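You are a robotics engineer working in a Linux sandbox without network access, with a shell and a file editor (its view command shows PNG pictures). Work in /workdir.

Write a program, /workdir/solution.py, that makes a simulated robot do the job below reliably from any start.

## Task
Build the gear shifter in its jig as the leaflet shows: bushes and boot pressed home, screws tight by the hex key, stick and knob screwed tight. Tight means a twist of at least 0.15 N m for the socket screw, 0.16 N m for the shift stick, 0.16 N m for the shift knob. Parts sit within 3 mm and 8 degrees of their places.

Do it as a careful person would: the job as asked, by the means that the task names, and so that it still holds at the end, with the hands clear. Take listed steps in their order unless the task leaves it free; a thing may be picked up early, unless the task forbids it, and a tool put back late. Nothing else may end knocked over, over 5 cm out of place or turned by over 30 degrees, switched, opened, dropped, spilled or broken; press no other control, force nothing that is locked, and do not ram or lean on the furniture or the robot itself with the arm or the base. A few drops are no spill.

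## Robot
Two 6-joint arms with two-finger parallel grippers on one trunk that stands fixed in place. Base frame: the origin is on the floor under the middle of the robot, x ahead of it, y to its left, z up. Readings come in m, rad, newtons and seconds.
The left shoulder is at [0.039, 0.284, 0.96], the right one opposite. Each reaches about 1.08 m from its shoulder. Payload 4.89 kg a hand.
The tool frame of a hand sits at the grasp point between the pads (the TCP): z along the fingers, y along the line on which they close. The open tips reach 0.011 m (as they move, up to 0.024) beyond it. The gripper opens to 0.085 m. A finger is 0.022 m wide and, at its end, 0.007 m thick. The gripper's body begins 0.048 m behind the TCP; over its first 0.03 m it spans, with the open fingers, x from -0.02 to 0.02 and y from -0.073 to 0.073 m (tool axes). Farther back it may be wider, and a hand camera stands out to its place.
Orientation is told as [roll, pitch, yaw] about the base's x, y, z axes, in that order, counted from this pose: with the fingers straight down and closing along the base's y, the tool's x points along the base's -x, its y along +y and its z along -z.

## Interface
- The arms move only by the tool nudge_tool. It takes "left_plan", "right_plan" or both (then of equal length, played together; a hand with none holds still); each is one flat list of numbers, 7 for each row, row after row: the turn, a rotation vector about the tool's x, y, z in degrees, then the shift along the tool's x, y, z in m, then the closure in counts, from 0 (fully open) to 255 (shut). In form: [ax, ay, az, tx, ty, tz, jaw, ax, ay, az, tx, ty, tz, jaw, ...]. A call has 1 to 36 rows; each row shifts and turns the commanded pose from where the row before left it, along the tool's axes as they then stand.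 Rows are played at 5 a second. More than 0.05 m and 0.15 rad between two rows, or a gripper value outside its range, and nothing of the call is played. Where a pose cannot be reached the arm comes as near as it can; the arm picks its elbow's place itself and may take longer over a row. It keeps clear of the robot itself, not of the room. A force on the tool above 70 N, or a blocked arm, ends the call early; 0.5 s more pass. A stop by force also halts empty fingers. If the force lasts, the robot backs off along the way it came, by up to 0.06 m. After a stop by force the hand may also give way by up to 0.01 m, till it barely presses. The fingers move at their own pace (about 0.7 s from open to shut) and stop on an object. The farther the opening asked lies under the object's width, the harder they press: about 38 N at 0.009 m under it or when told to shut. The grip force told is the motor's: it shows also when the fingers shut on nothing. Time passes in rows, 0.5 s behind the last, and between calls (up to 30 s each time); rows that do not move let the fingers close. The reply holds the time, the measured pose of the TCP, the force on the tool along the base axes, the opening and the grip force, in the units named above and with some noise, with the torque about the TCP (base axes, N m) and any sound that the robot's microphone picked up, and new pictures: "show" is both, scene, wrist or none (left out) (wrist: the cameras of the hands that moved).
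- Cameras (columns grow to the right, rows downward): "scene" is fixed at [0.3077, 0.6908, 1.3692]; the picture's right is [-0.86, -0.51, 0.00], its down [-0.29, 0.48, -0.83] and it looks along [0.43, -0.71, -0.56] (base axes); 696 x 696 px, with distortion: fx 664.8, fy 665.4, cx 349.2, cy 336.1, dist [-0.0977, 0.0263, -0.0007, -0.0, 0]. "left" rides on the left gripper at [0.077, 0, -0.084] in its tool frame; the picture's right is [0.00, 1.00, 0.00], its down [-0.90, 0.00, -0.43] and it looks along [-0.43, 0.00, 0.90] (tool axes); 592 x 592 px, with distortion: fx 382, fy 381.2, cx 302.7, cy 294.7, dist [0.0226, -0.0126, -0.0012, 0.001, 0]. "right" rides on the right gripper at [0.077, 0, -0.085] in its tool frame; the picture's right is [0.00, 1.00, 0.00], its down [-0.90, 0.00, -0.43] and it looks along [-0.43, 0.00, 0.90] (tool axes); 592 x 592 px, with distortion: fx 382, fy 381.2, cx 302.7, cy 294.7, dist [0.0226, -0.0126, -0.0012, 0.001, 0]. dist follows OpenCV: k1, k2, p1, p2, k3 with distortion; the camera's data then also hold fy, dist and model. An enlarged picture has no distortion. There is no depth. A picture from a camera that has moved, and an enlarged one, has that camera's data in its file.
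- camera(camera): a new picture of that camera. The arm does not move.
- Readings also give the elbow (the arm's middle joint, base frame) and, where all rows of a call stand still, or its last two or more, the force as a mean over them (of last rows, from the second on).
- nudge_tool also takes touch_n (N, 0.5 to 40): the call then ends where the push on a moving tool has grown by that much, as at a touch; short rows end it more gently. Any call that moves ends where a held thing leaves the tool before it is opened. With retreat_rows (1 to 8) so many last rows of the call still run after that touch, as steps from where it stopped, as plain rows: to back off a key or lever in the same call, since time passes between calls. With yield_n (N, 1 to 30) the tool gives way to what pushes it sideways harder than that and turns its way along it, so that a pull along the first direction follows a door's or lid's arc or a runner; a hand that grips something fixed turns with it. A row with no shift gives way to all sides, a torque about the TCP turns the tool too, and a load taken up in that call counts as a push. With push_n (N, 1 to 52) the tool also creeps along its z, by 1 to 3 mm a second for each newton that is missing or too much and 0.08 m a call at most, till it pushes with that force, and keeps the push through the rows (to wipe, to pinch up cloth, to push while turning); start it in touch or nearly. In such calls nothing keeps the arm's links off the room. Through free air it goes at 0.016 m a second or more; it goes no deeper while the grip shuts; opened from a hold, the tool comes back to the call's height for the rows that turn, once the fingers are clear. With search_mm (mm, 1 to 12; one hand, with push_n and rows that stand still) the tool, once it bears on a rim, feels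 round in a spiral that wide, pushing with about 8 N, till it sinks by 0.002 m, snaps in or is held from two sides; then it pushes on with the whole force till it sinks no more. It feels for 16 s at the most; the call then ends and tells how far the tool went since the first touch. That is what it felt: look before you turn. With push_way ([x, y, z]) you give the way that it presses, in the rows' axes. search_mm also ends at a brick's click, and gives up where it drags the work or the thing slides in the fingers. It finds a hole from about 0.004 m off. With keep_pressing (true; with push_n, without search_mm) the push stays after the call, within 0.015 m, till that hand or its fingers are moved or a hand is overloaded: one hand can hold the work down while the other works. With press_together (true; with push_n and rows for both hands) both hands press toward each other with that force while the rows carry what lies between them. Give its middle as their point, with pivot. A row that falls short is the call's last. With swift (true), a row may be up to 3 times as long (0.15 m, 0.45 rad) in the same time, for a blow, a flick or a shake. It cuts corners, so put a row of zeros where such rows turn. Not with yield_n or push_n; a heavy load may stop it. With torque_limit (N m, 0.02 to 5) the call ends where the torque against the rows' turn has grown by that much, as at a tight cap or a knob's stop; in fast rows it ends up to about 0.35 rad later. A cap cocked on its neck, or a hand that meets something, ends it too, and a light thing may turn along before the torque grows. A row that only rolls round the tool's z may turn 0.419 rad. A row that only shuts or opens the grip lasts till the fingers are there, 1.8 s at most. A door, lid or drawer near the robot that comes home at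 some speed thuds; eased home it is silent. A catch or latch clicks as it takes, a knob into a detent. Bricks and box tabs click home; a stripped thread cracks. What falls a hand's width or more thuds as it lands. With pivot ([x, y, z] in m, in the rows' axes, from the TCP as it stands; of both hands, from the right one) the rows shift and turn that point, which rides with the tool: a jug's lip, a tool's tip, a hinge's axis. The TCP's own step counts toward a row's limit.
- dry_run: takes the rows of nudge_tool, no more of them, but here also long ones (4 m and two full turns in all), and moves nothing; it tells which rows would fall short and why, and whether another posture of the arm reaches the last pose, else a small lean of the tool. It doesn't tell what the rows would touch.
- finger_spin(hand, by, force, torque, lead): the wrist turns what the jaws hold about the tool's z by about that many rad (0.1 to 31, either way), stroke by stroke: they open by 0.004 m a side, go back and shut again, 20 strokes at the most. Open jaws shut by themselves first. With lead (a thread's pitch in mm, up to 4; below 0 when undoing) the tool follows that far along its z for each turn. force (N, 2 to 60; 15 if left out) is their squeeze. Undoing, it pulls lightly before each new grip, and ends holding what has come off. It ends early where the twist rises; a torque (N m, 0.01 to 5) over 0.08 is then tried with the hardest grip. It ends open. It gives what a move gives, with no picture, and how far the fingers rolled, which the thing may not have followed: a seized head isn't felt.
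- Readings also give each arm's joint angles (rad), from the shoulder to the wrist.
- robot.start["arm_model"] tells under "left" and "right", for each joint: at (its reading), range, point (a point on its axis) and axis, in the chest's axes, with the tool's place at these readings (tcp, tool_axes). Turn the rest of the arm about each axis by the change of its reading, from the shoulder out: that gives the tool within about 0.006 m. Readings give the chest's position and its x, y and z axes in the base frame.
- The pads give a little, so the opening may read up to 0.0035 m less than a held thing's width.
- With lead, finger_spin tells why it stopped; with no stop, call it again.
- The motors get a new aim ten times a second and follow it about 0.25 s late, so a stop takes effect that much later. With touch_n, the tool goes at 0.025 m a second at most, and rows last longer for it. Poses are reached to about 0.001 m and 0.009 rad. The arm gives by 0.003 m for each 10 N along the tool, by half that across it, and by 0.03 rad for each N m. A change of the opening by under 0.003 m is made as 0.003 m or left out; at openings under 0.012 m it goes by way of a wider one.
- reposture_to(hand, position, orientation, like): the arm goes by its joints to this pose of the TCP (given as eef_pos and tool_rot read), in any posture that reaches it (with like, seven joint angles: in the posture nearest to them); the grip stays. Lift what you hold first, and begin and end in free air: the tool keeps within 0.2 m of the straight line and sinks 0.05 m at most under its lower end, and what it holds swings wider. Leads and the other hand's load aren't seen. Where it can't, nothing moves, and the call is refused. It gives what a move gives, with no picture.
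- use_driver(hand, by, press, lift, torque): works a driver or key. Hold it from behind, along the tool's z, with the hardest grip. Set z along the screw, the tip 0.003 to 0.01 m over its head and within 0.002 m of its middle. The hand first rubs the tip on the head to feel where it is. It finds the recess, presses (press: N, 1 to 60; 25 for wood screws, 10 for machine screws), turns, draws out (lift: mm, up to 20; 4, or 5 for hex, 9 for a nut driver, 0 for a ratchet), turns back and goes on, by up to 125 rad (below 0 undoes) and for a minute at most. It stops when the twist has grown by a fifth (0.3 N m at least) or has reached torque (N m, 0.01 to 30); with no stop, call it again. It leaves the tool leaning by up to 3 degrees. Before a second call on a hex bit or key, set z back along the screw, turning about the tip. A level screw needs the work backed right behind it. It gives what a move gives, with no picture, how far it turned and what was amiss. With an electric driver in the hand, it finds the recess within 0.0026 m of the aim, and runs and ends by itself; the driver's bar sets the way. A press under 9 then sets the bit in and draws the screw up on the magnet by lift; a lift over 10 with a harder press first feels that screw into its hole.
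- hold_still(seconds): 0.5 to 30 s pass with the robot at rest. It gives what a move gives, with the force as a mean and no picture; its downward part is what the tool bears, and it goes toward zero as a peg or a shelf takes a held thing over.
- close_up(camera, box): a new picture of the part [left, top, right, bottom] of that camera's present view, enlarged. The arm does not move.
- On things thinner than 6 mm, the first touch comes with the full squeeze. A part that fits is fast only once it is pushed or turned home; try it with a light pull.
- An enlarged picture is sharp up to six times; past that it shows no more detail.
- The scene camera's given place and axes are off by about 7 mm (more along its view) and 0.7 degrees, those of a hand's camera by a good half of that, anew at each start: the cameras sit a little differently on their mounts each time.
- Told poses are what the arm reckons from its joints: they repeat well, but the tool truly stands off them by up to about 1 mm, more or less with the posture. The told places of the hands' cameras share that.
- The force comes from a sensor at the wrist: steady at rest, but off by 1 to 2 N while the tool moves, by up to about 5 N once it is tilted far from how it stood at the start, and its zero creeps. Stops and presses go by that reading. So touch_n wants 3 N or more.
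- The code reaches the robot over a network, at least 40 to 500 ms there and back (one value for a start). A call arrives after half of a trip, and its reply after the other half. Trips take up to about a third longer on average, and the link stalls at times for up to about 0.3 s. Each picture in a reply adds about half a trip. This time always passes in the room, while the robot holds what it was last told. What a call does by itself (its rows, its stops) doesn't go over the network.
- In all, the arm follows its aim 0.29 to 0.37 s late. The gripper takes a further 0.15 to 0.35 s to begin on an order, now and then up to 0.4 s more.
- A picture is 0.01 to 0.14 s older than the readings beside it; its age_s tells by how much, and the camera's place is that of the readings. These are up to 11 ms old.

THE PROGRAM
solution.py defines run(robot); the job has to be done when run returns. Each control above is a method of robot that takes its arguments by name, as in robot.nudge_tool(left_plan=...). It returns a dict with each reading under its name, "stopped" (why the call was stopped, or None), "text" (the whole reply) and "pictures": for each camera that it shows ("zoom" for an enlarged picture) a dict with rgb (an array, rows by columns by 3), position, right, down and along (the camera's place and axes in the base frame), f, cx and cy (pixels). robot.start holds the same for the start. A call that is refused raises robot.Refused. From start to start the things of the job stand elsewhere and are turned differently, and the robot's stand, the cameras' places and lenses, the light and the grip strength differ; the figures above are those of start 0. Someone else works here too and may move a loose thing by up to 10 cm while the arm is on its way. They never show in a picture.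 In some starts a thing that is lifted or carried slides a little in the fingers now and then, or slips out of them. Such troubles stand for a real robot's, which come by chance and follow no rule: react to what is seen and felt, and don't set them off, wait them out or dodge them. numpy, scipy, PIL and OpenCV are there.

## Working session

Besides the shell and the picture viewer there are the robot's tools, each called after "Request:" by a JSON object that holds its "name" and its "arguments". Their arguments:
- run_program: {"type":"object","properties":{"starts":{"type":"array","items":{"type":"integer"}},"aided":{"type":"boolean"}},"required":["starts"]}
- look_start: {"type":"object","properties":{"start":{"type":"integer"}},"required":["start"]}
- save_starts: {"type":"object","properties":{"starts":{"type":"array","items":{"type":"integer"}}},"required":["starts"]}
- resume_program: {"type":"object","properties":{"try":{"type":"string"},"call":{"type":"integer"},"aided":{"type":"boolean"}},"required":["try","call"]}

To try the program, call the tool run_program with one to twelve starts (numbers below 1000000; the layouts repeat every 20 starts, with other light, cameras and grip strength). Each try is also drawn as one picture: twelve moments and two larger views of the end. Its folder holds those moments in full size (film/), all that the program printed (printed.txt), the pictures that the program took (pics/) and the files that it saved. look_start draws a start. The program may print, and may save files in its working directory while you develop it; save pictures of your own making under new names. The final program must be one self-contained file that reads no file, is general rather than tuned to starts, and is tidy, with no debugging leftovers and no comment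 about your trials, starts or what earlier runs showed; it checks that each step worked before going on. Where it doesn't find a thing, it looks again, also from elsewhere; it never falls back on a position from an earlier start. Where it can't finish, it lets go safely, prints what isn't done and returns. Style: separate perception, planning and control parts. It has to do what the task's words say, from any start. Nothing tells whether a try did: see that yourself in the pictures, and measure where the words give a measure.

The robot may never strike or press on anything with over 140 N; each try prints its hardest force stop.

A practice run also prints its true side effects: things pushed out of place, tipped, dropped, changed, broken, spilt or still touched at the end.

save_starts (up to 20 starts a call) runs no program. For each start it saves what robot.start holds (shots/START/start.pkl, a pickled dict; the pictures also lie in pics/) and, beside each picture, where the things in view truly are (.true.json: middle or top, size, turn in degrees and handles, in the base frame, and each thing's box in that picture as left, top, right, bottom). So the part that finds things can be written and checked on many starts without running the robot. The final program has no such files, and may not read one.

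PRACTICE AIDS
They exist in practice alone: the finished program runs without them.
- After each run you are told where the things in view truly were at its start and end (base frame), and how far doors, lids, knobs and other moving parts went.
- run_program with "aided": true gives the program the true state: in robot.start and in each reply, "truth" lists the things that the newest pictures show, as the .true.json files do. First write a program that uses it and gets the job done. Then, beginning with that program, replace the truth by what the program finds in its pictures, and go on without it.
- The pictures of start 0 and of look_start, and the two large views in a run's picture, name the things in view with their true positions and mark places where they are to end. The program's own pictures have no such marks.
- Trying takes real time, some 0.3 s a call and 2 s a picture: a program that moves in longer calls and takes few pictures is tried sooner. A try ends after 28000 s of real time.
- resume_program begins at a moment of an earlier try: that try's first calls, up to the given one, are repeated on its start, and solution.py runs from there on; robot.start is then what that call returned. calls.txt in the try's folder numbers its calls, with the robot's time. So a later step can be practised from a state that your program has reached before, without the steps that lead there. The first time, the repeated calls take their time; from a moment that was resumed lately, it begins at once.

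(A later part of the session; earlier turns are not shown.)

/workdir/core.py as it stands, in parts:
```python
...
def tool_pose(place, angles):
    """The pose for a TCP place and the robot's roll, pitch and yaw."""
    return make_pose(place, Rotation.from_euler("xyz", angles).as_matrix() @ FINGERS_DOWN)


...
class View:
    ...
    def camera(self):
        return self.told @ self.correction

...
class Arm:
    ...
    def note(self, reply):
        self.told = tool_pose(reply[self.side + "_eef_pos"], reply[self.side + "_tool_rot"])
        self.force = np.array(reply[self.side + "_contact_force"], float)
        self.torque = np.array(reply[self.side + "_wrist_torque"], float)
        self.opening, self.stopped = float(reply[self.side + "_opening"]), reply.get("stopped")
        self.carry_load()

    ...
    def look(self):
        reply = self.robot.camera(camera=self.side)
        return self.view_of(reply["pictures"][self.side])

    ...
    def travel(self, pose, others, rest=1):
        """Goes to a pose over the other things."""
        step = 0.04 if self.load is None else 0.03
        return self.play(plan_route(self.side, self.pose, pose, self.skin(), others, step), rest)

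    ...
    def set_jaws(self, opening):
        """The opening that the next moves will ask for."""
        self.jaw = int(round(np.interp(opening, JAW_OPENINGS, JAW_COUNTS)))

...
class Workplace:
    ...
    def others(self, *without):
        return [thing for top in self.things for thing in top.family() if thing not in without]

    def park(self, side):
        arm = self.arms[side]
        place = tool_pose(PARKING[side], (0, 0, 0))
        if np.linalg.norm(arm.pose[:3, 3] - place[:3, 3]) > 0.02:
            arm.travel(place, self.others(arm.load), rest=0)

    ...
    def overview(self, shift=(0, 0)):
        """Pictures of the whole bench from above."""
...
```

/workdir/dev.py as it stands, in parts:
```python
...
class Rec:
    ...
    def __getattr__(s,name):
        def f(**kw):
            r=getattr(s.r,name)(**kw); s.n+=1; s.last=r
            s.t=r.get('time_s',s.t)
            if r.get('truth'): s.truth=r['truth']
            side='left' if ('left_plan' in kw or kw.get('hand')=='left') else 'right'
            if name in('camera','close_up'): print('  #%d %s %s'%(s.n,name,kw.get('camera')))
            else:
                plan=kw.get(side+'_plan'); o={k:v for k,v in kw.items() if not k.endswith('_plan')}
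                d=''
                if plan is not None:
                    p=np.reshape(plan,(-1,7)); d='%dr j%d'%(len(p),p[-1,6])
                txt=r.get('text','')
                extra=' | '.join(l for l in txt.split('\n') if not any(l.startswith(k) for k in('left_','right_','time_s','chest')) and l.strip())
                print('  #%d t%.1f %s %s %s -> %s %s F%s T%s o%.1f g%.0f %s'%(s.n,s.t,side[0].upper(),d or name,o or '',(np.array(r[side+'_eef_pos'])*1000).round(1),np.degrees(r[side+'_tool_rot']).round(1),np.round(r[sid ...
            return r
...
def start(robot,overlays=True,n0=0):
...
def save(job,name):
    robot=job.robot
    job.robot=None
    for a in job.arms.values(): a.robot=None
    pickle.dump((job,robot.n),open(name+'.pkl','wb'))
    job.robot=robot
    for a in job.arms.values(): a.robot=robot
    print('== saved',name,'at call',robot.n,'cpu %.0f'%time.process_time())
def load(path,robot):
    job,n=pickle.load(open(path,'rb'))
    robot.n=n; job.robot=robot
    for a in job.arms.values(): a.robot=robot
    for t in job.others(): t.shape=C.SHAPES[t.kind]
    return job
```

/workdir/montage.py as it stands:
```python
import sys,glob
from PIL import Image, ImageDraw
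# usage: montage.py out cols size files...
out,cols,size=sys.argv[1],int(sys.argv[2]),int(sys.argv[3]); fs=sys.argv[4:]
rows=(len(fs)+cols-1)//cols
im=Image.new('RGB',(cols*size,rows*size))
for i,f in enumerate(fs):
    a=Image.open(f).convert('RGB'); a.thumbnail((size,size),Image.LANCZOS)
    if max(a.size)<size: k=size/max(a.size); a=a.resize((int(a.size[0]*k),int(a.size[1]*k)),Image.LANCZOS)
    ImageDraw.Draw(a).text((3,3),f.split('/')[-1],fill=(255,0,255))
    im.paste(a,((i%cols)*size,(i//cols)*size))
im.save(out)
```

```bash
cd /workdir; sed -i 's/ right joints allow[^|]*//; s/ left joints allow[^|]*//' runs/007_start*/log.txt; sed -i "s/if not any(l.startswith(k) for k in('left_','right_','time_s','chest'))/if not any(l.startswith(k) for k in('left_','right_','time_s','chest','left joints','right joints'))/" dev.py; awk '/saved calib/{f=1} f' runs/007_start1/log.txt | cut -c1-250 | sed -n '1,36p'; grep -E '^(plan|aligned|down|push|result)' runs/007_start1/log.txt | cut -c1-120
```

```text
== saved calib at call 30 cpu 12
  #31 t83.7 R 20r j0  -> [ 718.8 -215.5  862.6] [ -0.4  -5.9 -24.5] F[-0.1  0.4 -0.1] T[-0.06 -0.01  0.  ] o85.1 g0
  #32 close_up right
    fit holder 0.69 (775.4 -341.5 773.0 | -0.0 -0.1 -64.7) moved [ 0.41  0.02 -1.05]
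    fit pin 0.60 (720.2 -215.5 742.9 | -0.0 -0.1 -64.7) moved [-0.04  0.01  0.06]
plan pin right 0.43 6 [ -0.04  -6.05 -24.72] [ 0.03 -6.02 19.89]
  #33 t86.3 R 5r j195  -> [ 718.  -215.9  818.8] [  0.2  -6.1 -24.6] F[ 0.4  0.4 -0.1] T[-0.03  0.07  0.  ] o19.8 g0
  #34 t87.6 R 2r j195  -> [ 717.8 -214.9  818.6] [  0.2  -6.1 -24.6] F[0.9 0.3 0.5] T[0.   0.13 0.01] o19.8 g0
  #35 t88.9 R 2r j195  -> [ 718.  -216.   819.5] [  0.2  -6.1 -24.6] F[ 0.6  0.2 -0.4] T[-0.03  0.08  0.  ] o20.1 g0
  #36 t90.1 R 2r j195  -> [ 717.2 -215.   818.7] [ -0.2  -6.1 -24.9] F[ 0.3  0.2 -0.4] T[ 0.    0.03 -0.01] o19.8 g0
  #37 t91.4 R 2r j195  -> [ 717.6 -215.8  819.8] [ -0.2  -6.1 -24.9] F[ 0.4  0.4 -0.4] T[-0.05  0.07 -0.01] o20.1 g0
  #38 t93.2 R 5r j195 {'touch_n': 8} -> [ 717.5 -215.5  799.7] [ -0.2  -6.1 -24.4] F[ 0.1  0.4 -0.2] T[-0.03  0.02  0.  ] o19.8 g0
  #39 t95.1 R 2r j255  -> [ 717.4 -215.4  799.6] [ -0.2  -6.1 -24.4] F[ 0.4  0.8 -0.3] T[-0.09  0.06 -0.01] o8.0 g34
  #40 t97.2 R 6r j255  -> [ 717.8 -215.4  838.4] [ -0.2  -6.1 -24.4] F[ 0.2  0.9 -1. ] T[-0.12  0.01 -0.02] o8.0 g34
  #41 t101.2 R 15r j255  -> [827.3 -22.1 845.5] [ 0.3 -6.2 20.1] F[-0.3  0.2 -0.6] T[-0.01 -0.05  0.01] o8.0 g34
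  #42 close_up right
    fit pin 0.64 (830.1 -20.1 789.6 | 0.6 0.0 -20.1) moved [-0.1   0.04  0.13]
    fit jig 0.76 (830.6 10.7 781.3 | 0.0 -0.1 89.9) moved [-0.06 -0.25  0.09]
  #43 t102.8 R 2r j255  -> [827.6 -22.9 841.3] [-0.2 -5.7 20.2] F[0.3 0.3 0.1] T[-0.03  0.07 -0.01] o8.0 g34
  #44 t104.0 R 2r j255  -> [828.6 -22.9 841.2] [-0.2 -5.6 20.2] F[0.1 0.1 0.2] T[-0.03  0.05  0.  ] o8.0 g33
  #45 t105.3 R 2r j255  -> [827.7 -23.  841.5] [ 0.3 -6.2 20.1] F[ 0.5  0.5 -0.5] T[-0.04  0.1  -0.01] o8.0 g34
  #46 t106.5 R 2r j255  -> [827.7 -22.9 840.6] [-0.2 -6.2 20.2] F[ 0.7  0.1 -0.4] T[0.02 0.1  0.  ] o8.0 g34
aligned (0.1 -0.1 15.4 | 0.1 -0.3 0.0)
  #47 t109.0 R 8r j255 {'touch_n': 8} -> [828.  -22.5 827.5] [-0.2 -5.7 20.2] F[0.2 0.5 1.7] T[-0.06  0.06  0.01] o8.0 g34| stopped in row 8 (right hand): the force on the tool changed by as much as was asked; the commanded pose now lies on the row's
down pin (-0.1 0.0 2.3 | -0.2 0.1 0.0)
  #48 t110.5 R 3r j255  -> [828.  -22.5 827.5] [-0.2 -5.7 20.2] F[0.3 0.8 0.9] T[-0.08  0.08  0.  ] o8.0 g34
  #49 t112.2 R 4r j255  -> [828.  -22.4 827.5] [-0.2 -5.7 20.2] F[-0.4  0.4  3.9] T[-0.08  0.06  0.  ] o8.0 g34
push pin (-0.2 0.1 2.3 | -0.2 0.1 0.0)
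  #50 t113.9 R 4r j255  -> [828.  -22.4 827.4] [-0.2 -5.7 20.2] F[-0.6  0.2  5.8] T[-0.11  0.12  0.  ] o8.0 g34
push pin (-0.2 0.1 2.2 | -0.2 0.1 0.0)
  #51 t115.6 R 4r j255  -> [828.1 -22.4 827.4] [-0.2 -5.8 20.2] F[-1.3 -0.1  9.3] T[-0.13  0.17  0.01] o8.0 g34
push pin (0.0 0.2 2.2 | -0.1 -0.0 0.0)
  #52 t116.7 R 1r j255  -> [828.1 -22.4 827.5] [-0.2 -5.7 20.2] F[-0.3  0.   4.3] T[-0.05  0.09  0.  ] o8.0 g34
  #53 t118.5 R 2r j207  -> [828.1 -22.4 827.5] [-0.2 -5.7 20.2] F[0.2 0.6 0.5] T[-0.06  0.06  0.  ] o16.3 g0
  #54 t120.4 R 5r j207  -> [828.  -22.3 855.6] [-0.2 -5.7 20.2] F[ 0.1  0.5 -0.5] T[-0.07  0.02 -0.03] o16.3 g0
  #55 close_up right
plan pin right 0.43 6 [ -0.04  -6.05 -24.72] [ 0.03 -6.02 19.89]
aligned (0.1 -0.1 15.4 | 0.1 -0.3 0.0)
down pin (-0.1 0.0 2.3 | -0.2 0.1 0.0)
push pin (-0.2 0.1 2.3 | -0.2 0.1 0.0)
push pin (-0.2 0.1 2.2 | -0.2 0.1 0.0)
push pin (0.0 0.2 2.2 | -0.1 -0.0 0.0)
result pin (-31.7 -0.1 -9.9 | 0.4 -0.5 -110.0)
plan pin right 0.47 6 [-0.05 -6.1   5.33] [ 0.08 -6.03 29.85]
aligned (-0.3 0.0 15.7 | -0.0 0.1 -0.0)
down pin (0.4 -0.5 -3.5 | -0.0 0.1 -0.0)
push pin (0.2 -0.5 -5.0 | -0.0 0.1 -0.0)
push pin (0.2 -0.6 -6.6 | -0.0 0.1 -0.0)
push pin (0.1 -0.4 -8.2 | -0.0 0.1 -0.0)
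result pin (31.4 -0.7 -12.7 | -0.6 -2.3 -130.0)
plan bush right 0.83 6 [ -0.23   0.44 -24.75] [-0.01 -0.15 89.91]
aligned (-0.3 0.4 14.8 | 0.1 0.0 0.3)
down bush (-0.0 -0.1 1.0 | -0.0 0.1 -0.2)
push bush (0.1 -0.1 1.0 | -0.0 0.1 -0.2)
push bush (0.1 -0.1 0.9 | -0.0 0.1 -0.2)
push bush (0.2 -0.1 0.9 | -0.1 0.1 -0.2)
result bush (-65.6 -0.3 -32.4 | 0.0 0.1 -40.0)
plan bush right 1.38 6 [  0.16 -11.58  -4.83] [  0.1  -12.18  89.89]
aligned (-0.2 0.5 15.0 | 0.3 0.2 -0.2)
down bush (0.0 -0.2 1.2 | 0.1 -0.3 0.4)
push bush (0.1 -0.1 1.2 | 0.1 -0.3 0.4)
push bush (0.3 -0.1 1.1 | 0.1 -0.3 0.4)
push bush (0.3 -0.1 1.0 | 0.0 -0.4 0.4)
result bush (66.3 0.3 -32.5 | 0.1 0.0 -60.0)
plan cup left 0.61 6 [ -0.    -6.01 -30.01] [ -0.02  -5.86 -60.11]
aligned (-0.3 -0.0 8.8 | -0.2 0.1 0.2)
down cup (-0.3 0.2 -0.1 | -0.0 -0.3 -0.4)
push cup (-0.1 0.2 -0.1 | -0.0 -0.3 -0.4)
push cup (-0.1 0.2 -0.1 | -0.0 -0.3 -0.4)
push cup (0.1 0.2 -0.1 | -0.0 -0.3 -0.4)
result cup (-0.5 0.3 -5.7 | -1.2 3.1 -120.0)
plan lever right 0.21 6 [-0.01 -5.97 -0.07] [ 0.12 -5.97 30.16]
aligned (-0.6 0.0 34.4 | 0.3 0.4 0.1)
down lever (0.3 -0.7 -1.4 | -0.4 -0.1 0.2)
push lever (0.3 -0.7 -1.4 | -0.4 -0.1 0.2)
push lever (0.3 -0.7 -1.5 | -0.4 -0.1 0.2)
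push lever (0.3 -0.8 -1.5 | -0.4 -0.1 0.2)
result lever (0.3 0.3 -20.9 | 0.1 -0.1 -0.0)
plan cap left 1.33 6 [ -0.    -6.   -49.97] [ -0.04  -6.   -90.23]
aligned (0.1 0.0 75.2 | 0.2 -0.3 -0.3)
down cap (0.0 -0.1 -0.3 | -0.0 -0.0 0.1)
push cap (0.0 -0.2 -0.3 | -0.0 -0.2 0.1)
push cap (0.1 -0.2 -0.3 | -0.1 -0.2 0.1)
push cap (0.2 -0.1 -0.3 | -0.0 -0.4 0.1)
result cap (-0.8 -0.1 9.6 | 0.1 -0.2 -120.0)
plan ring right 1.33 6 [ 0.05 -6.69 -4.76] [-0.03 -5.9  50.15]
aligned (-0.0 0.3 60.4 | 0.0 0.1 0.2)
down ring (0.7 0.2 -1.9 | 0.2 -0.1 -0.1)
push ring (0.5 0.1 -1.9 | 0.3 -0.2 -0.2)
push ring (0.5 0.2 -1.9 | 0.3 -0.1 -0.1)
push ring (0.6 0.2 -1.9 | 0.3 -0.1 -0.1)
result ring (-0.3 -0.1 24.0 | 0.9 -0.8 -100.0)
plan collar left 2.01 6 [ -0.   -24.03 -35.97] [ -0.11 -24.05 -90.25]
aligned (0.0 0.0 84.8 | 0.1 0.0 0.3)
down collar (-0.2 0.4 -0.1 | 0.1 -0.1 -0.1)
push collar (-0.2 0.5 -0.1 | 0.1 -0.1 -0.1)
push collar (-0.3 0.5 -0.1 | 0.1 -0.1 -0.1)
push collar (-0.2 0.6 -0.2 | 0.1 -0.3 -0.1)
result collar (0.2 -0.8 -0.4 | -0.0 -0.2 179.7)
plan plate left 1.14 6 [-0.   -6.   69.65] [ -0.07  -6.02 -89.95]
aligned (0.2 0.4 54.6 | -0.1 -0.2 -0.0)
down plate (0.3 0.5 4.1 | -0.2 -0.4 -0.0)
push plate (0.3 0.5 4.1 | -0.2 -0.4 -0.0)
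push plate (0.3 0.5 4.1 | -0.2 -0.4 -0.0)
push plate (0.3 0.5 4.0 | -0.2 -0.4 -0.0)
result plate (-0.2 -0.2 31.1 | 0.0 -0.0 -179.8)
```

View /workdir/runs/007_start1/film.png

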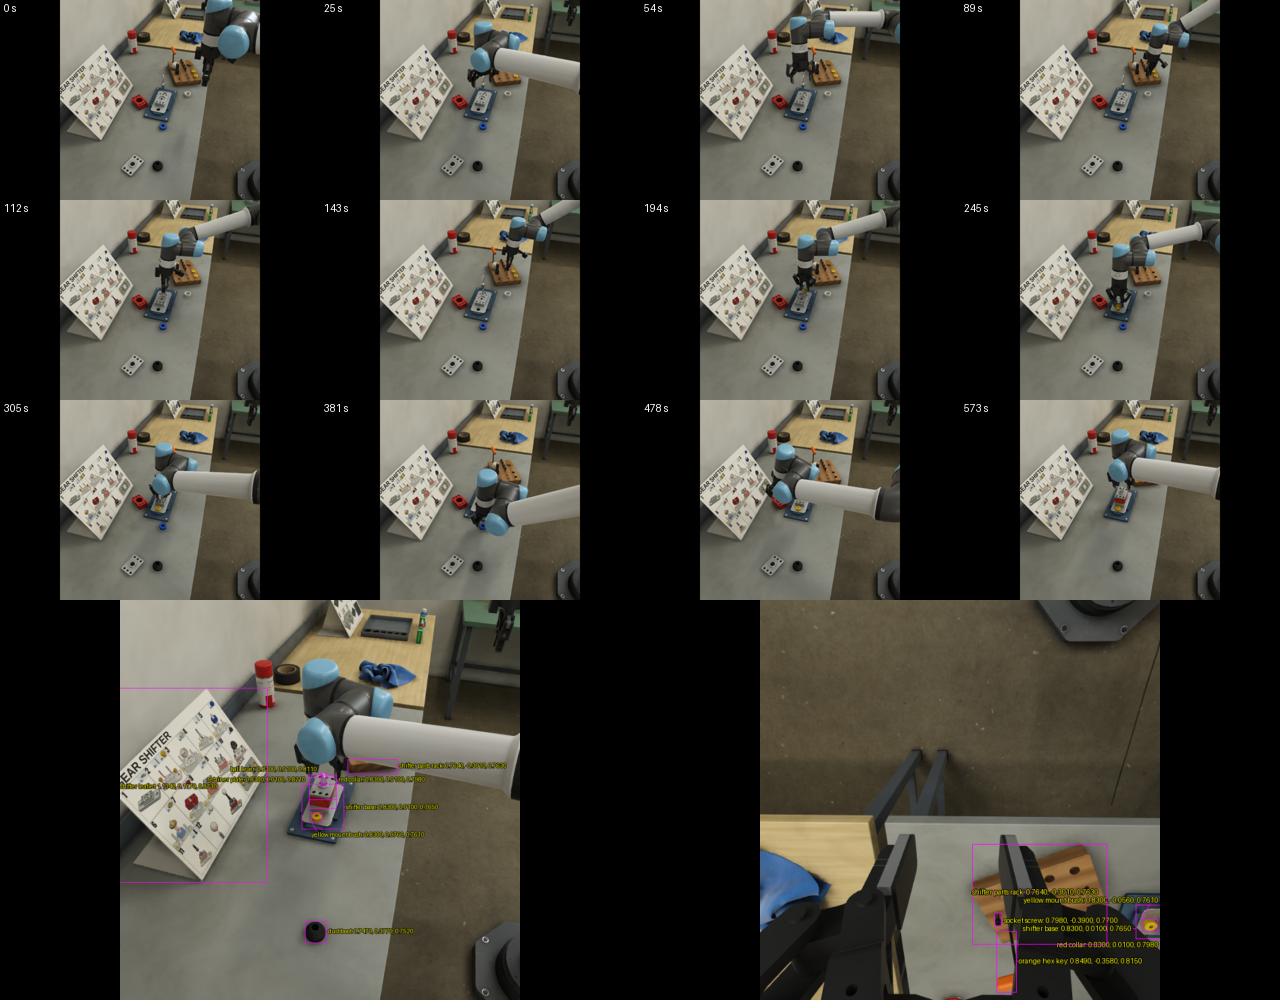

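```bash
cd /workdir && awk '/saved s0/{f=1} /saved s2/{f=0} f' runs/007_start1/log.txt | cut -c1-420 | grep -vE ' 2r j(195|255) '; grep -h 'stopped' runs/007_start*/log.txt | sed 's/.*| stopped/stopped/' | sed 's/row [0-9]*/row N/' | sort | uniq -c; ls runs/007_start1/ov | tr '\n' ' '; python3 montage.py view/a.png 4 440 $(ls runs/007_start1/ov/*.jpg | sed -n '11,22p')
```

```text
== saved s0 at call 55 cpu 13
  #56 t124.5 R 14r j0  -> [ 732.4 -248.   860.3] [ 0.  -6.   5.4] F[0.4 0.1 0. ] T[0.   0.07 0.02] o85.1 g0
  #57 close_up right
    fit holder 0.72 (775.7 -341.3 772.8 | -0.0 -0.1 -64.7) moved [ 0.14  0.03 -0.2 ]
    fit pin 0.57 (735.5 -247.0 742.7 | 0.1 -0.1 -64.7) moved [ 0.01 -0.02  0.08]
plan pin right 0.47 6 [-0.05 -6.1   5.33] [ 0.08 -6.03 29.85]
  #58 t127.3 R 3r j195  -> [ 733.5 -247.7  818.8] [ 0.  -5.8  5.4] F[0.4 0.4 0. ] T[-0.05  0.07 -0.01] o20.1 g0
  #63 t134.3 R 5r j195 {'touch_n': 8} -> [ 732.5 -247.5  799.4] [-0.4 -5.9  5.4] F[0.1 0.1 0.3] T[ 0.    0.05 -0.02] o20.1 g0
  #69 t143.2 R 6r j255  -> [ 732.8 -248.9  837.3] [ 0.1 -5.8  5.4] F[ 0.4  0.3 -1.2] T[-0.03  0.06 -0.01] o8.0 g34
  #70 t146.6 R 20r j255  -> [802.6 -36.9 889.3] [-0.1 -5.7 23.2] F[0.9 0.5 0. ] T[-0.05  0.11 -0.01] o0.0 g27| heard: thud | stopped in row 12 (right hand): the held thing left the tool; the commanded pose is now the measured one
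  #71 close_up right
    fit pin 0.26 (805.3 -34.9 832.6 | 0.6 0.0 -46.9) moved [0.03 0.33 0.06]
    fit jig 0.78 (830.7 10.6 781.5 | -0.0 -0.2 89.9) moved [ 0.06 -0.06  0.12]
  #72 t149.1 R 6r j255  -> [828.3  41.  841.9] [-0.1 -5.2 30.1] F[ 0.1  0.  -0.4] T[ 0.04  0.04 -0.01] o0.0 g27
  #74 t151.4 R 1r j255  -> [828.3  40.9 841.9] [-0.1 -5.2 30. ] F[ 0.1  0.  -0.2] T[ 0.03  0.03 -0.01] o0.0 g28
  #75 t152.4 R 1r j255  -> [828.3  40.9 841.9] [-0.1 -5.2 30. ] F[ 0.  -0.1 -0.1] T[ 0.05  0.02 -0.01] o0.0 g27
aligned (-0.3 0.0 15.7 | -0.0 0.1 -0.0)
  #76 t154.9 R 8r j255 {'touch_n': 8} -> [828.5  40.1 822.7] [-0.1 -5.2 30. ] F[-0.1  0.4  0.5] T[-0.03  0.01  0.02] o0.0 g27
down pin (0.4 -0.5 -3.5 | -0.0 0.1 -0.0)
  #77 t156.6 R 3r j255  -> [828.4  40.1 822.8] [-0.1 -5.2 30. ] F[0.2 0.1 0.3] T[0.02 0.05 0.02] o0.0 g28
  #78 t158.3 R 4r j255  -> [828.4  40.2 821.2] [-0.1 -5.2 30. ] F[0.5 0.6 0.3] T[-0.06  0.09  0.  ] o0.0 g27
push pin (0.2 -0.5 -5.0 | -0.0 0.1 -0.0)
  #79 t159.9 R 4r j255  -> [828.3  40.1 819.6] [-0.1 -5.2 30. ] F[0.3 0.4 0.1] T[-0.05  0.06 -0.01] o0.0 g28
push pin (0.2 -0.6 -6.6 | -0.0 0.1 -0.0)
  #80 t161.6 R 4r j255  -> [828.4  40.4 818. ] [-0.1 -5.2 30. ] F[ 0.5  0.3 -0.2] T[-0.02  0.06  0.  ] o0.0 g28
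push pin (0.1 -0.4 -8.2 | -0.0 0.1 -0.0)
  #81 t162.7 R 1r j255  -> [828.3  40.3 821.3] [-0.1 -5.2 30. ] F[ 0.7  0.  -0.4] T[0.03 0.1  0.  ] o0.0 g27
  #82 t164.6 R 2r j207  -> [828.3  40.3 821.3] [-0.1 -5.2 30. ] F[ 0.4  0.1 -0.4] T[ 0.02  0.06 -0.01] o16.0 g0
  #83 t166.4 R 5r j207  -> [828.7  40.3 850.9] [-0.1 -5.2 30. ] F[0.3 0.5 0.1] T[-0.04  0.07 -0.03] o16.0 g0
  #84 close_up right
result pin (31.4 -0.7 -12.7 | -0.6 -2.3 -130.0)
== saved s1 at call 84 cpu 13
  #85 t170.7 R 14r j0  -> [ 675.7 -247.   858.4] [ -0.1   0.  -24.9] F[-0.1  0.8  0.8] T[-0.09  0.01  0.  ] o85.1 g0
  #86 close_up right
    fit holder 0.78 (775.5 -341.4 772.9 | -0.0 -0.1 -64.7) moved [-0.14 -0.06  0.07]
    fit bush 0.74 (677.5 -246.6 761.7 | -0.5 0.2 -64.8) moved [-0.07  0.03  0.  ]
plan bush right 0.83 6 [ -0.23   0.44 -24.75] [-0.01 -0.15 89.91]
  #87 t173.3 R 5r j142  -> [ 677.6 -247.5  812.8] [ -0.4   0.4 -24.9] F[ 0.2  0.  -0.2] T[0.   0.03 0.02] o38.0 g0
  #88 t174.5 R 2r j142  -> [ 676.3 -247.8  812.7] [ -0.4   0.3 -24.4] F[-0.1  0.3  0.3] T[-0.01  0.03  0.01] o38.0 g0
  #89 t175.8 R 2r j142  -> [ 677.6 -247.7  812.9] [  0.    0.7 -24.9] F[-0.9  0.1 -0.4] T[-0.01 -0.09 -0.02] o38.0 g0
  #90 t177.1 R 2r j142  -> [ 677.3 -246.6  812.9] [ -0.4   0.3 -24.4] F[ 0.1  0.5 -0.6] T[-0.07  0.02 -0.01] o38.0 g0
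  #91 t178.3 R 2r j142  -> [ 676.4 -248.1  813. ] [  0.    0.7 -24.9] F[-0.1  0.8 -0.7] T[-0.08  0.02 -0.01] o38.0 g0
  #92 t180.0 R 4r j142 {'touch_n': 8} -> [ 677.2 -247.9  797.9] [ -0.1   0.  -24.9] F[0.  0.5 0.5] T[-0.04  0.04  0.01] o38.0 g0
  #93 t181.3 R 2r j142  -> [ 677.1 -247.   798.1] [ -0.2   0.7 -24.5] F[0.2 0.3 0.2] T[-0.03  0.05  0.  ] o38.0 g0
  #94 t182.6 R 2r j142  -> [ 676.5 -248.1  798.1] [ -0.2   0.6 -24.5] F[ 0.6  0.5 -0.1] T[-0.05  0.1   0.01] o38.0 g0
  #95 t183.8 R 2r j142  -> [ 677.6 -247.4  798.1] [ -0.2   0.6 -25. ] F[-0.4  0.1 -0.1] T[ 0.02 -0.05 -0.01] o38.0 g0
  #96 t185.2 R 2r j142  -> [ 676.5 -247.1  798. ] [ -0.6   0.3 -25. ] F[ 0.  -0.3  0.3] T[ 0.06  0.01 -0.01] o38.0 g0
  #97 t186.8 R 2r j213  -> [ 676.6 -247.2  798. ] [ -0.6   0.3 -24.5] F[-0.2  0.4 -0.3] T[-0.04 -0.01 -0.01] o25.5 g35
  #98 t188.9 R 6r j213  -> [ 676.2 -247.2  836.3] [ -0.6   0.3 -24.5] F[-0.2  0.7 -0.7] T[-0.07  0.   -0.03] o25.5 g34
  #99 t194.2 R 22r j213  -> [831.  -57.3 802.8] [ 0.  -0.3 89.9] F[-0.1  0.2  0.3] T[-0.01  0.    0.  ] o25.5 g34
  #100 close_up right
    fit bush 0.65 (831.6 -55.6 766.4 | 0.1 0.3 49.6) moved [-0.05 -0.09 -0.14]
    fit jig 0.65 (830.8 10.6 781.3 | 0.1 -0.2 89.9) moved [ 0.11 -0.07 -0.14]
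  #101 t195.8 R 2r j213  -> [829.6 -57.7 799.8] [-0.3 -1.  90.5] F[ 0.6  0.5 -0.5] T[-0.04  0.08  0.  ] o25.5 g34
  #102 t197.1 R 2r j213  -> [830.6 -57.1 799.6] [-0.1 -0.6 90.1] F[-0.1  0.5 -0.2] T[-0.06 -0.02 -0.01] o25.5 g34
  #103 t198.4 R 2r j213  -> [829.6 -57.3 799.4] [-0.1 -0.6 90.1] F[ 0.3  0.5 -0.1] T[-0.05  0.06 -0.02] o25.5 g34
  #104 t199.7 R 2r j213  -> [829.6 -57.3 799.3] [-0.1 -0.7 90.6] F[ 0.3  0.5 -0.2] T[-0.04  0.07 -0.01] o25.5 g34
aligned (-0.3 0.4 14.8 | 0.1 0.0 0.3)
  #105 t202.2 R 8r j213 {'touch_n': 8} -> [830.1 -57.3 785.5] [-0.1 -0.6 90.1] F[-0.1  0.5  0.8] T[-0.05 -0.01 -0.01] o25.5 g34| stopped in row 8 (right hand): the force on the tool changed by as much as was asked; the commanded pose now lies on the row's line, as far along as the tool got
down bush (-0.0 -0.1 1.0 | -0.0 0.1 -0.2)
  #106 t203.7 R 3r j213  -> [830.1 -57.3 785.6] [-0.1 -0.6 90.1] F[-0.1  0.1  0. ] T[-0.01 -0.01 -0.01] o25.5 g34
  #107 t205.5 R 4r j213  -> [830.2 -57.2 785.5] [-0.1 -0.6 90.1] F[-0.5  0.2  2.8] T[-0.05  0.   -0.01] o25.5 g34
push bush (0.1 -0.1 1.0 | -0.0 0.1 -0.2)
  #108 t207.1 R 4r j213  -> [830.2 -57.2 785.4] [-0.1 -0.6 90.1] F[-1.5 -0.3  5.1] T[-0.03 -0.02 -0.01] o25.5 g33
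push bush (0.1 -0.1 0.9 | -0.0 0.1 -0.2)
  #109 t208.8 R 4r j213  -> [830.2 -57.1 785.4] [-0.2 -0.6 90.1] F[-2.6 -0.7  8.7] T[-0.06  0.03 -0.01] o25.5 g34
push bush (0.2 -0.1 0.9 | -0.1 0.1 -0.2)
  #110 t209.8 R 1r j213  -> [830.2 -57.1 785.5] [-0.1 -0.6 90.1] F[-1.2  0.   3.6] T[-0.05 -0.01 -0.01] o25.5 g34
  #111 t211.9 R 2r j154  -> [830.2 -57.1 785.6] [-0.1 -0.6 90.1] F[-0.4  0.  -0.5] T[ 0.01 -0.05 -0.01] o33.4 g0
  #112 t213.8 R 5r j154  -> [830.  -56.9 813.4] [ 0.  -0.6 90.1] F[-0.7  0.  -0.7] T[ 0.03 -0.09 -0.01] o33.4 g0
  #113 close_up right
result bush (-65.6 -0.3 -32.4 | 0.0 0.1 -40.0)
      6 stopped in row N (left hand): the force on the tool changed by as much as was asked; the commanded pose now lies on the row's line, as far along as the tool got
      5 stopped in row N (right hand): the force on the tool changed by as much as was asked; the commanded pose now lies on the row's line, as far along as the tool got
      1 stopped in row N (right hand): the held thing left the tool; the commanded pose is now the measured one
0019_000.jpg 0019_001.jpg 0019_002.jpg 0019_003.jpg 0019_004.jpg 0030_005.jpg 0030_006.jpg 0030_007.jpg 0030_008.jpg 0030_009.jpg 0032_010.jpg 0042_011.jpg 0057_012.jpg 0071_013.jpg 0086_014.jpg 0100_015.jpg 0115_016.jpg 0126_017.jpg 0142_018.jpg 0156_019.jpg 0171_020.jpg 0180_021.jpg 0196_022.jpg 0210_023.jpg 0223_024.jpg 0231_025.jpg 0247_026.jpg 0260_027.jpg 0274_028.jpg 0285_029.jpg 
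```

View /workdir/view/a.png

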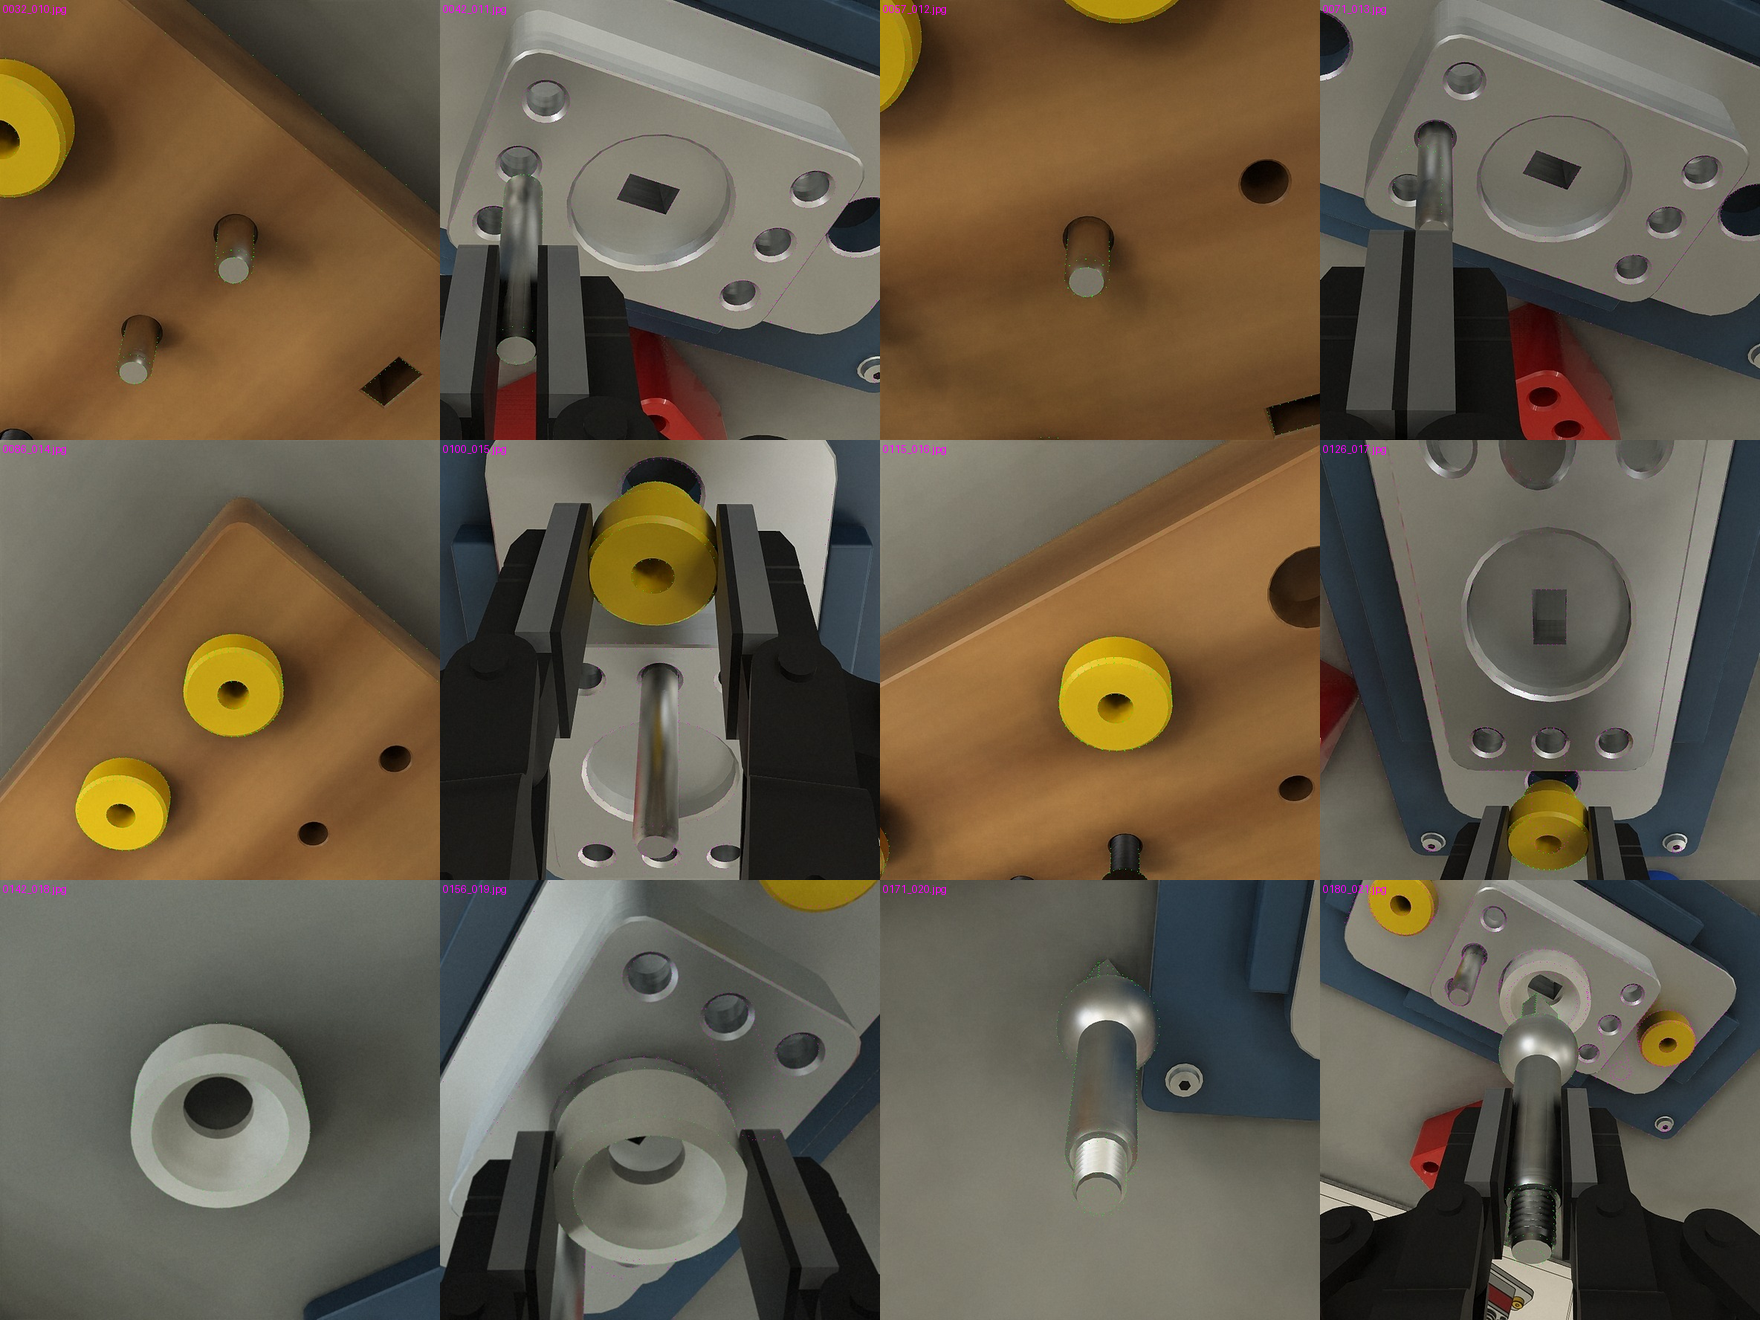

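```bash
cd /workdir && ls runs/007_start1/film; cat runs/007_start1/printed.txt | head; python3 - <<'EOF'
from PIL import Image
import glob
fs=sorted(glob.glob('/workdir/runs/007_start1/film/*.png'))
ims=[Image.open(f) for f in (fs[4],fs[5],fs[6])]
print(ims[0].size)
W=ims[0].size[0]
o=Image.new('RGB',(1800,800))
for i,im in enumerate(ims): o.paste(im.crop((int(W*.35),int(W*.2),int(W*.8),int(W*.8))).resize((600,800),Image.LANCZOS),(i*600,0))
o.save('/workdir/view/a.png')
EOF
grep -E '^(plan|aligned|down|result)' runs/007_start5/log.txt | cut -c1-120; awk '/saved s8/{f=1} f' runs/007_start1/log.txt | cut -c1-200 | tail -14
```

```text
00_0s.png
01_25s.png
02_54s.png
03_89s.png
04_112s.png
05_143s.png
06_194s.png
07_245s.png
08_305s.png
09_381s.png
10_478s.png
11_573s.png
(640, 400)
plan pin left 0.39 6 [  0.11  -6.04 -35.49] [  0.07  -5.96 -10.08]
aligned (0.2 -0.3 16.2 | -0.2 -0.2 -0.1)
down pin (-0.0 0.3 2.2 | 0.4 -0.3 -0.1)
result pin (-32.1 0.2 -9.6 | 0.2 -0.4 40.0)
plan pin right 0.4 6 [ 0.22 -5.99  4.2 ] [ 0.16 -6.04 20.13]
aligned (0.4 0.3 16.2 | -0.4 0.3 0.2)
down pin (0.1 -0.0 2.0 | 0.1 -0.2 0.2)
result pin (31.8 0.5 -9.6 | 0.8 -0.2 30.0)
plan bush left 0.83 6 [ -0.17   0.29 -35.59] [ -0.08   0.24 -90.11]
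aligned (-0.7 -0.4 14.3 | 0.2 0.1 -0.2)
down bush (-0.0 0.5 2.0 | 0.1 -0.3 0.2)
result bush (-65.1 0.1 -32.5 | 0.1 -0.2 -40.0)
plan bush right 0.81 6 [ 0.25 -5.55  4.2 ] [ 0.09 -6.26 90.05]
aligned (-0.2 0.1 15.1 | 0.1 -0.1 0.3)
down bush (-0.2 0.0 1.4 | -0.1 0.3 0.2)
result bush (65.3 0.5 -32.6 | -0.2 0.4 100.0)
plan cup left 0.6 6 [  0.  -0. -10.] [ -0.     0.27 -60.1 ]
aligned (-0.2 -0.1 9.3 | -0.1 -0.0 -0.4)
down cup (0.4 0.1 0.6 | -0.1 -0.1 0.2)
result cup (-1.9 -0.4 -9.7 | 1.9 -2.6 29.9)
plan lever right 0.38 6 [  0.03 -12.02  -1.46] [  0.26 -11.92  29.92]
aligned (-0.1 -0.0 33.8 | -0.2 0.1 0.3)
down lever (-0.6 0.0 -2.1 | -0.1 0.2 -0.2)
result lever (0.0 0.3 -22.2 | 0.0 0.1 -180.0)
plan cap left 1.17 6 [ 0.   -6.   10.08] [ 0.22 -5.99 49.81]
aligned (-0.0 0.0 75.3 | 0.4 0.2 -0.3)
down cap (-0.3 -0.5 -2.3 | -0.0 -0.4 0.0)
result cap (0.2 -0.1 7.9 | -0.2 -0.3 30.0)
plan ring right 1.7 6 [  0.2  -12.35  -5.82] [  0.2  -12.04  60.01]
aligned (-0.8 -0.5 60.9 | -0.1 -0.0 0.2)
down ring (-0.6 0.5 -2.7 | 0.3 0.1 0.1)
result ring (-0.6 -0.0 22.7 | 0.1 0.4 80.0)
plan collar left 1.06 6 [0.01 0.   7.24] [ -0.06   0.14 -90.27]
aligned (0.1 -0.3 85.1 | -0.3 -0.1 -0.1)
down collar (0.1 0.1 -0.2 | 0.2 -0.3 -0.0)
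result collar (-0.4 0.1 -0.6 | 0.2 -0.2 0.0)
plan plate left 2.11 6 [  0.   -23.99 -60.03] [ -0.15 -23.88 -90.01]
aligned (-0.6 0.1 53.9 | -0.3 0.2 0.2)
down plate (1.1 0.6 -0.5 | 0.2 0.2 0.4)
result plate (1.0 0.3 31.2 | -0.0 -0.1 -0.2)
down plate (0.3 0.5 4.1 | -0.2 -0.4 -0.0)
  #291 t562.2 L 3r j125  -> [830.5  10.1 840.3] [  0.   -6.2 -89.5] F[ 0.3 -0.2 -0.4] T[0.02 0.   0.03] o55.9 g33
  #292 t563.8 L 4r j125  -> [830.5  10.1 840.3] [  0.   -6.2 -89.5] F[-0.1  0.2  2.6] T[-0.03 -0.02  0.03] o55.9 g34
push plate (0.3 0.5 4.1 | -0.2 -0.4 -0.0)
  #293 t565.5 L 4r j125  -> [830.5  10.1 840.3] [  0.   -6.2 -89.5] F[-1.   0.   5.3] T[0.01 0.   0.03] o55.9 g35
push plate (0.3 0.5 4.1 | -0.2 -0.4 -0.0)
  #294 t567.2 L 4r j125  -> [830.5  10.1 840.2] [  0.   -6.2 -89.5] F[-1.3  0.4  7.2] T[0.02 0.03 0.02] o55.9 g34
push plate (0.3 0.5 4.0 | -0.2 -0.4 -0.0)
  #295 t568.2 L 1r j125  -> [830.5  10.1 840.3] [  0.   -6.2 -89.5] F[-0.8 -0.2  3.9] T[ 0.05 -0.05  0.04] o55.9 g34
  #296 t570.3 L 2r j64  -> [830.6  10.1 840.3] [  0.   -6.2 -89.5] F[ 0.2 -0.2 -0.4] T[0.03 0.02 0.03] o63.5 g0
  #297 t572.2 L 5r j64  -> [830.   10.2 868.9] [  0.   -6.2 -89.5] F[ 0.1  0.5 -1.3] T[-0.11  0.    0.01] o63.5 g0
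  #298 close_up left
result plate (-0.2 -0.2 31.1 | 0.0 -0.0 -179.8)
== saved s9 at call 298 cpu 21
```

View /workdir/view/a.png

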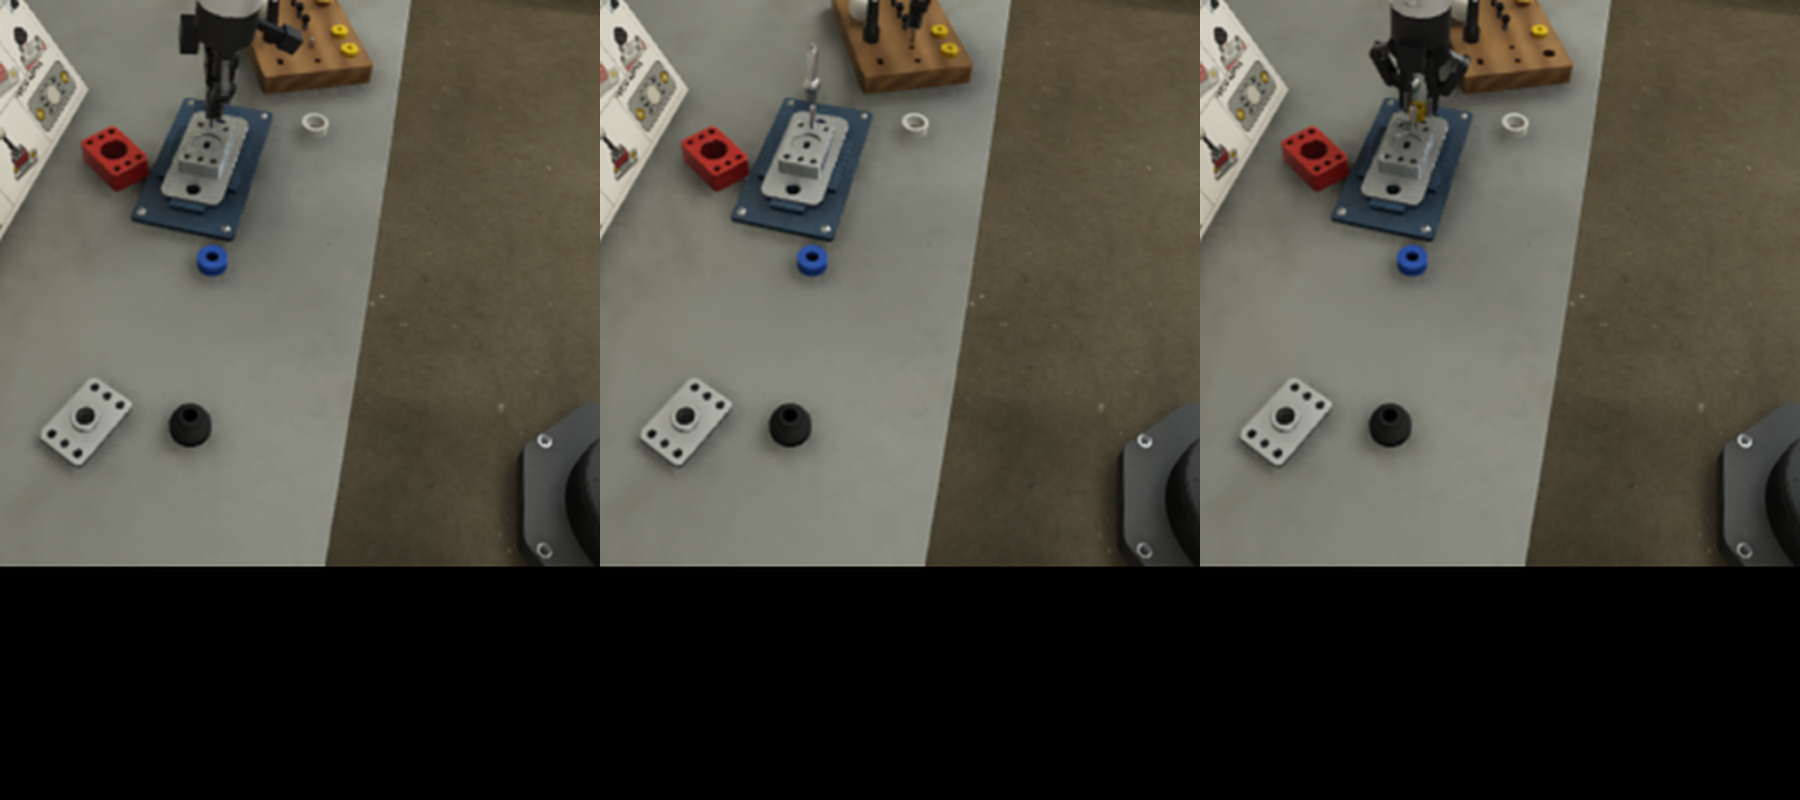

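```bash
cd /workdir && cat > solution.py <<'EOF'
import sys; sys.path.insert(0,'/workdir')
import dev, core as C, numpy as np
from core import *
from dv import fmt
def run(robot):
    robot=dev.start(robot)
    job=dev.load('/workdir/runs/007_start1/s0.pkl',robot)
    for a in job.arms.values(): a.note(robot.start)
    def tr(): print([(t['name'],t['centre'],t['tilt']) for t in robot.truth if 'pin' in t['name']])
    robot.camera(camera='scene'); tr()
    arm=job.arms['right']; arm.set_jaws(0.085)
    arm.travel(tool_pose((0.8,-0.15,1.0),(0,0,0)),job.others()); arm.look(); tr()
    arm.travel(tool_pose((0.8,0.0,1.0),(0,0,0)),job.others()); arm.look(); tr()
    job.park('right')
    robot.camera(camera='scene'); tr()
    job.overview(); tr()
EOF
```

```text
(no output)
```

Request:
{"name": "resume_program", "arguments": {"try": "007_start1", "call": 70, "aided": true}}

```text
start 1: the program ran to its end; ended at 173 s after 15 calls; force stops 0; side effects: none; picture: runs/008_start1/film.png
truly, at the start (base frame, m): dowel pin middle [0.72, -0.216, 0.767], turned -65.0 degrees; dowel pin middle [0.735, -0.248, 0.767], turned -65.0 degrees; white pivot cup middle [0.703, -0.099, 0.748], turned -24.0 degrees; blue pivot cap middle [0.78, 0.171, 0.747], turned -8.0 degrees; ball lever middle [0.858, -0.123, 0.79], turned 41.0 degrees; brass thrust ring middle [0.737, -0.374, 0.785], turned -65.0 degrees; red collar middle [0.947, 0.044, 0.756], turned -36.0 degrees; retainer plate middle [0.848, 0.4, 0.747], turned 70.0 degrees; yellow mount bush middle [0.677, -0.248, 0.773], turned -65.0 degrees; yellow mount bush middle [0.699, -0.293, 0.773], turned -65.0 degrees; socket screw middle [0.753, -0.295, 0.77], turned -65.0 degrees; socket screw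 middle [0.768, -0.327, 0.77], turned -65.0 degrees; socket screw middle [0.783, -0.358, 0.77], turned -65.0 degrees; socket screw middle [0.798, -0.39, 0.77], turned -65.0 degrees; dust boot middle [0.747, 0.377, 0.752], turned 73.0 degrees; shift stick middle [0.798, -0.251, 0.816], turned -65.0 degrees
truly, at the end (base frame, m): dowel pin middle [0.83, -0.022, 0.795], turned -19.0 degrees; dowel pin middle [0.893, -0.26, 0.744], turned -52.0 degrees; white pivot cup middle [0.703, -0.099, 0.748], turned -24.0 degrees; blue pivot cap middle [0.78, 0.171, 0.747], turned -8.0 degrees; ball lever middle [0.858, -0.123, 0.79], turned 41.0 degrees; brass thrust ring middle [0.737, -0.374, 0.785], turned -65.0 degrees; red collar middle [0.947, 0.044, 0.756], turned -36.0 degrees; retainer plate middle [0.848, 0.4, 0.747], turned 70.0 degrees; yellow mount bush middle [0.677, -0.248, 0.773], turned -65.0 degrees; yellow mount bush middle [0.699, -0.293, 0.773], turned -65.0 degrees; socket screw middle [0.753, -0.295, 0.77], turned -65.0 degrees; socket screw middle [0.768, -0.327, 0.77], turned -65.0 degrees; socket screw middle [0.783, -0.358, 0.77], turned -65.0 degrees; socket screw middle [0.798, -0.39, 0.77], turned -65.0 degrees; dust boot middle [0.747, 0.377, 0.752], turned 73.0 degrees; shift stick middle [0.798, -0.251, 0.816], turned -65.0 degrees
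```

```bash
cd /workdir; cut -c1-200 runs/008_start1/log.txt | grep -v '^  #'; ls runs/008_start1/pics | grep png | tr '\n' ' '; python3 montage.py view/a.png 3 592 $(ls runs/008_start1/pics/*.png | sed -n '1,6p')
```

```text
[('dowel pin', [0.83, -0.022, 0.795], 0), ('dowel pin', [0.85, -0.204, 0.744], 90)]
[('dowel pin', [0.83, -0.022, 0.795], 0), ('dowel pin', [0.893, -0.26, 0.744], 90)]
[('dowel pin', [0.83, -0.022, 0.795], 0), ('dowel pin', [0.893, -0.26, 0.744], 90)]
[('dowel pin', [0.83, -0.022, 0.795], 0), ('dowel pin', [0.893, -0.26, 0.744], 90)]
[('dowel pin', [0.83, -0.022, 0.795], 0), ('dowel pin', [0.893, -0.26, 0.744], 90)]
092_scene.png 094_right.png 096_right.png 099_scene.png 101_right.png 104_left.png 106_left.png 108_right.png 
```

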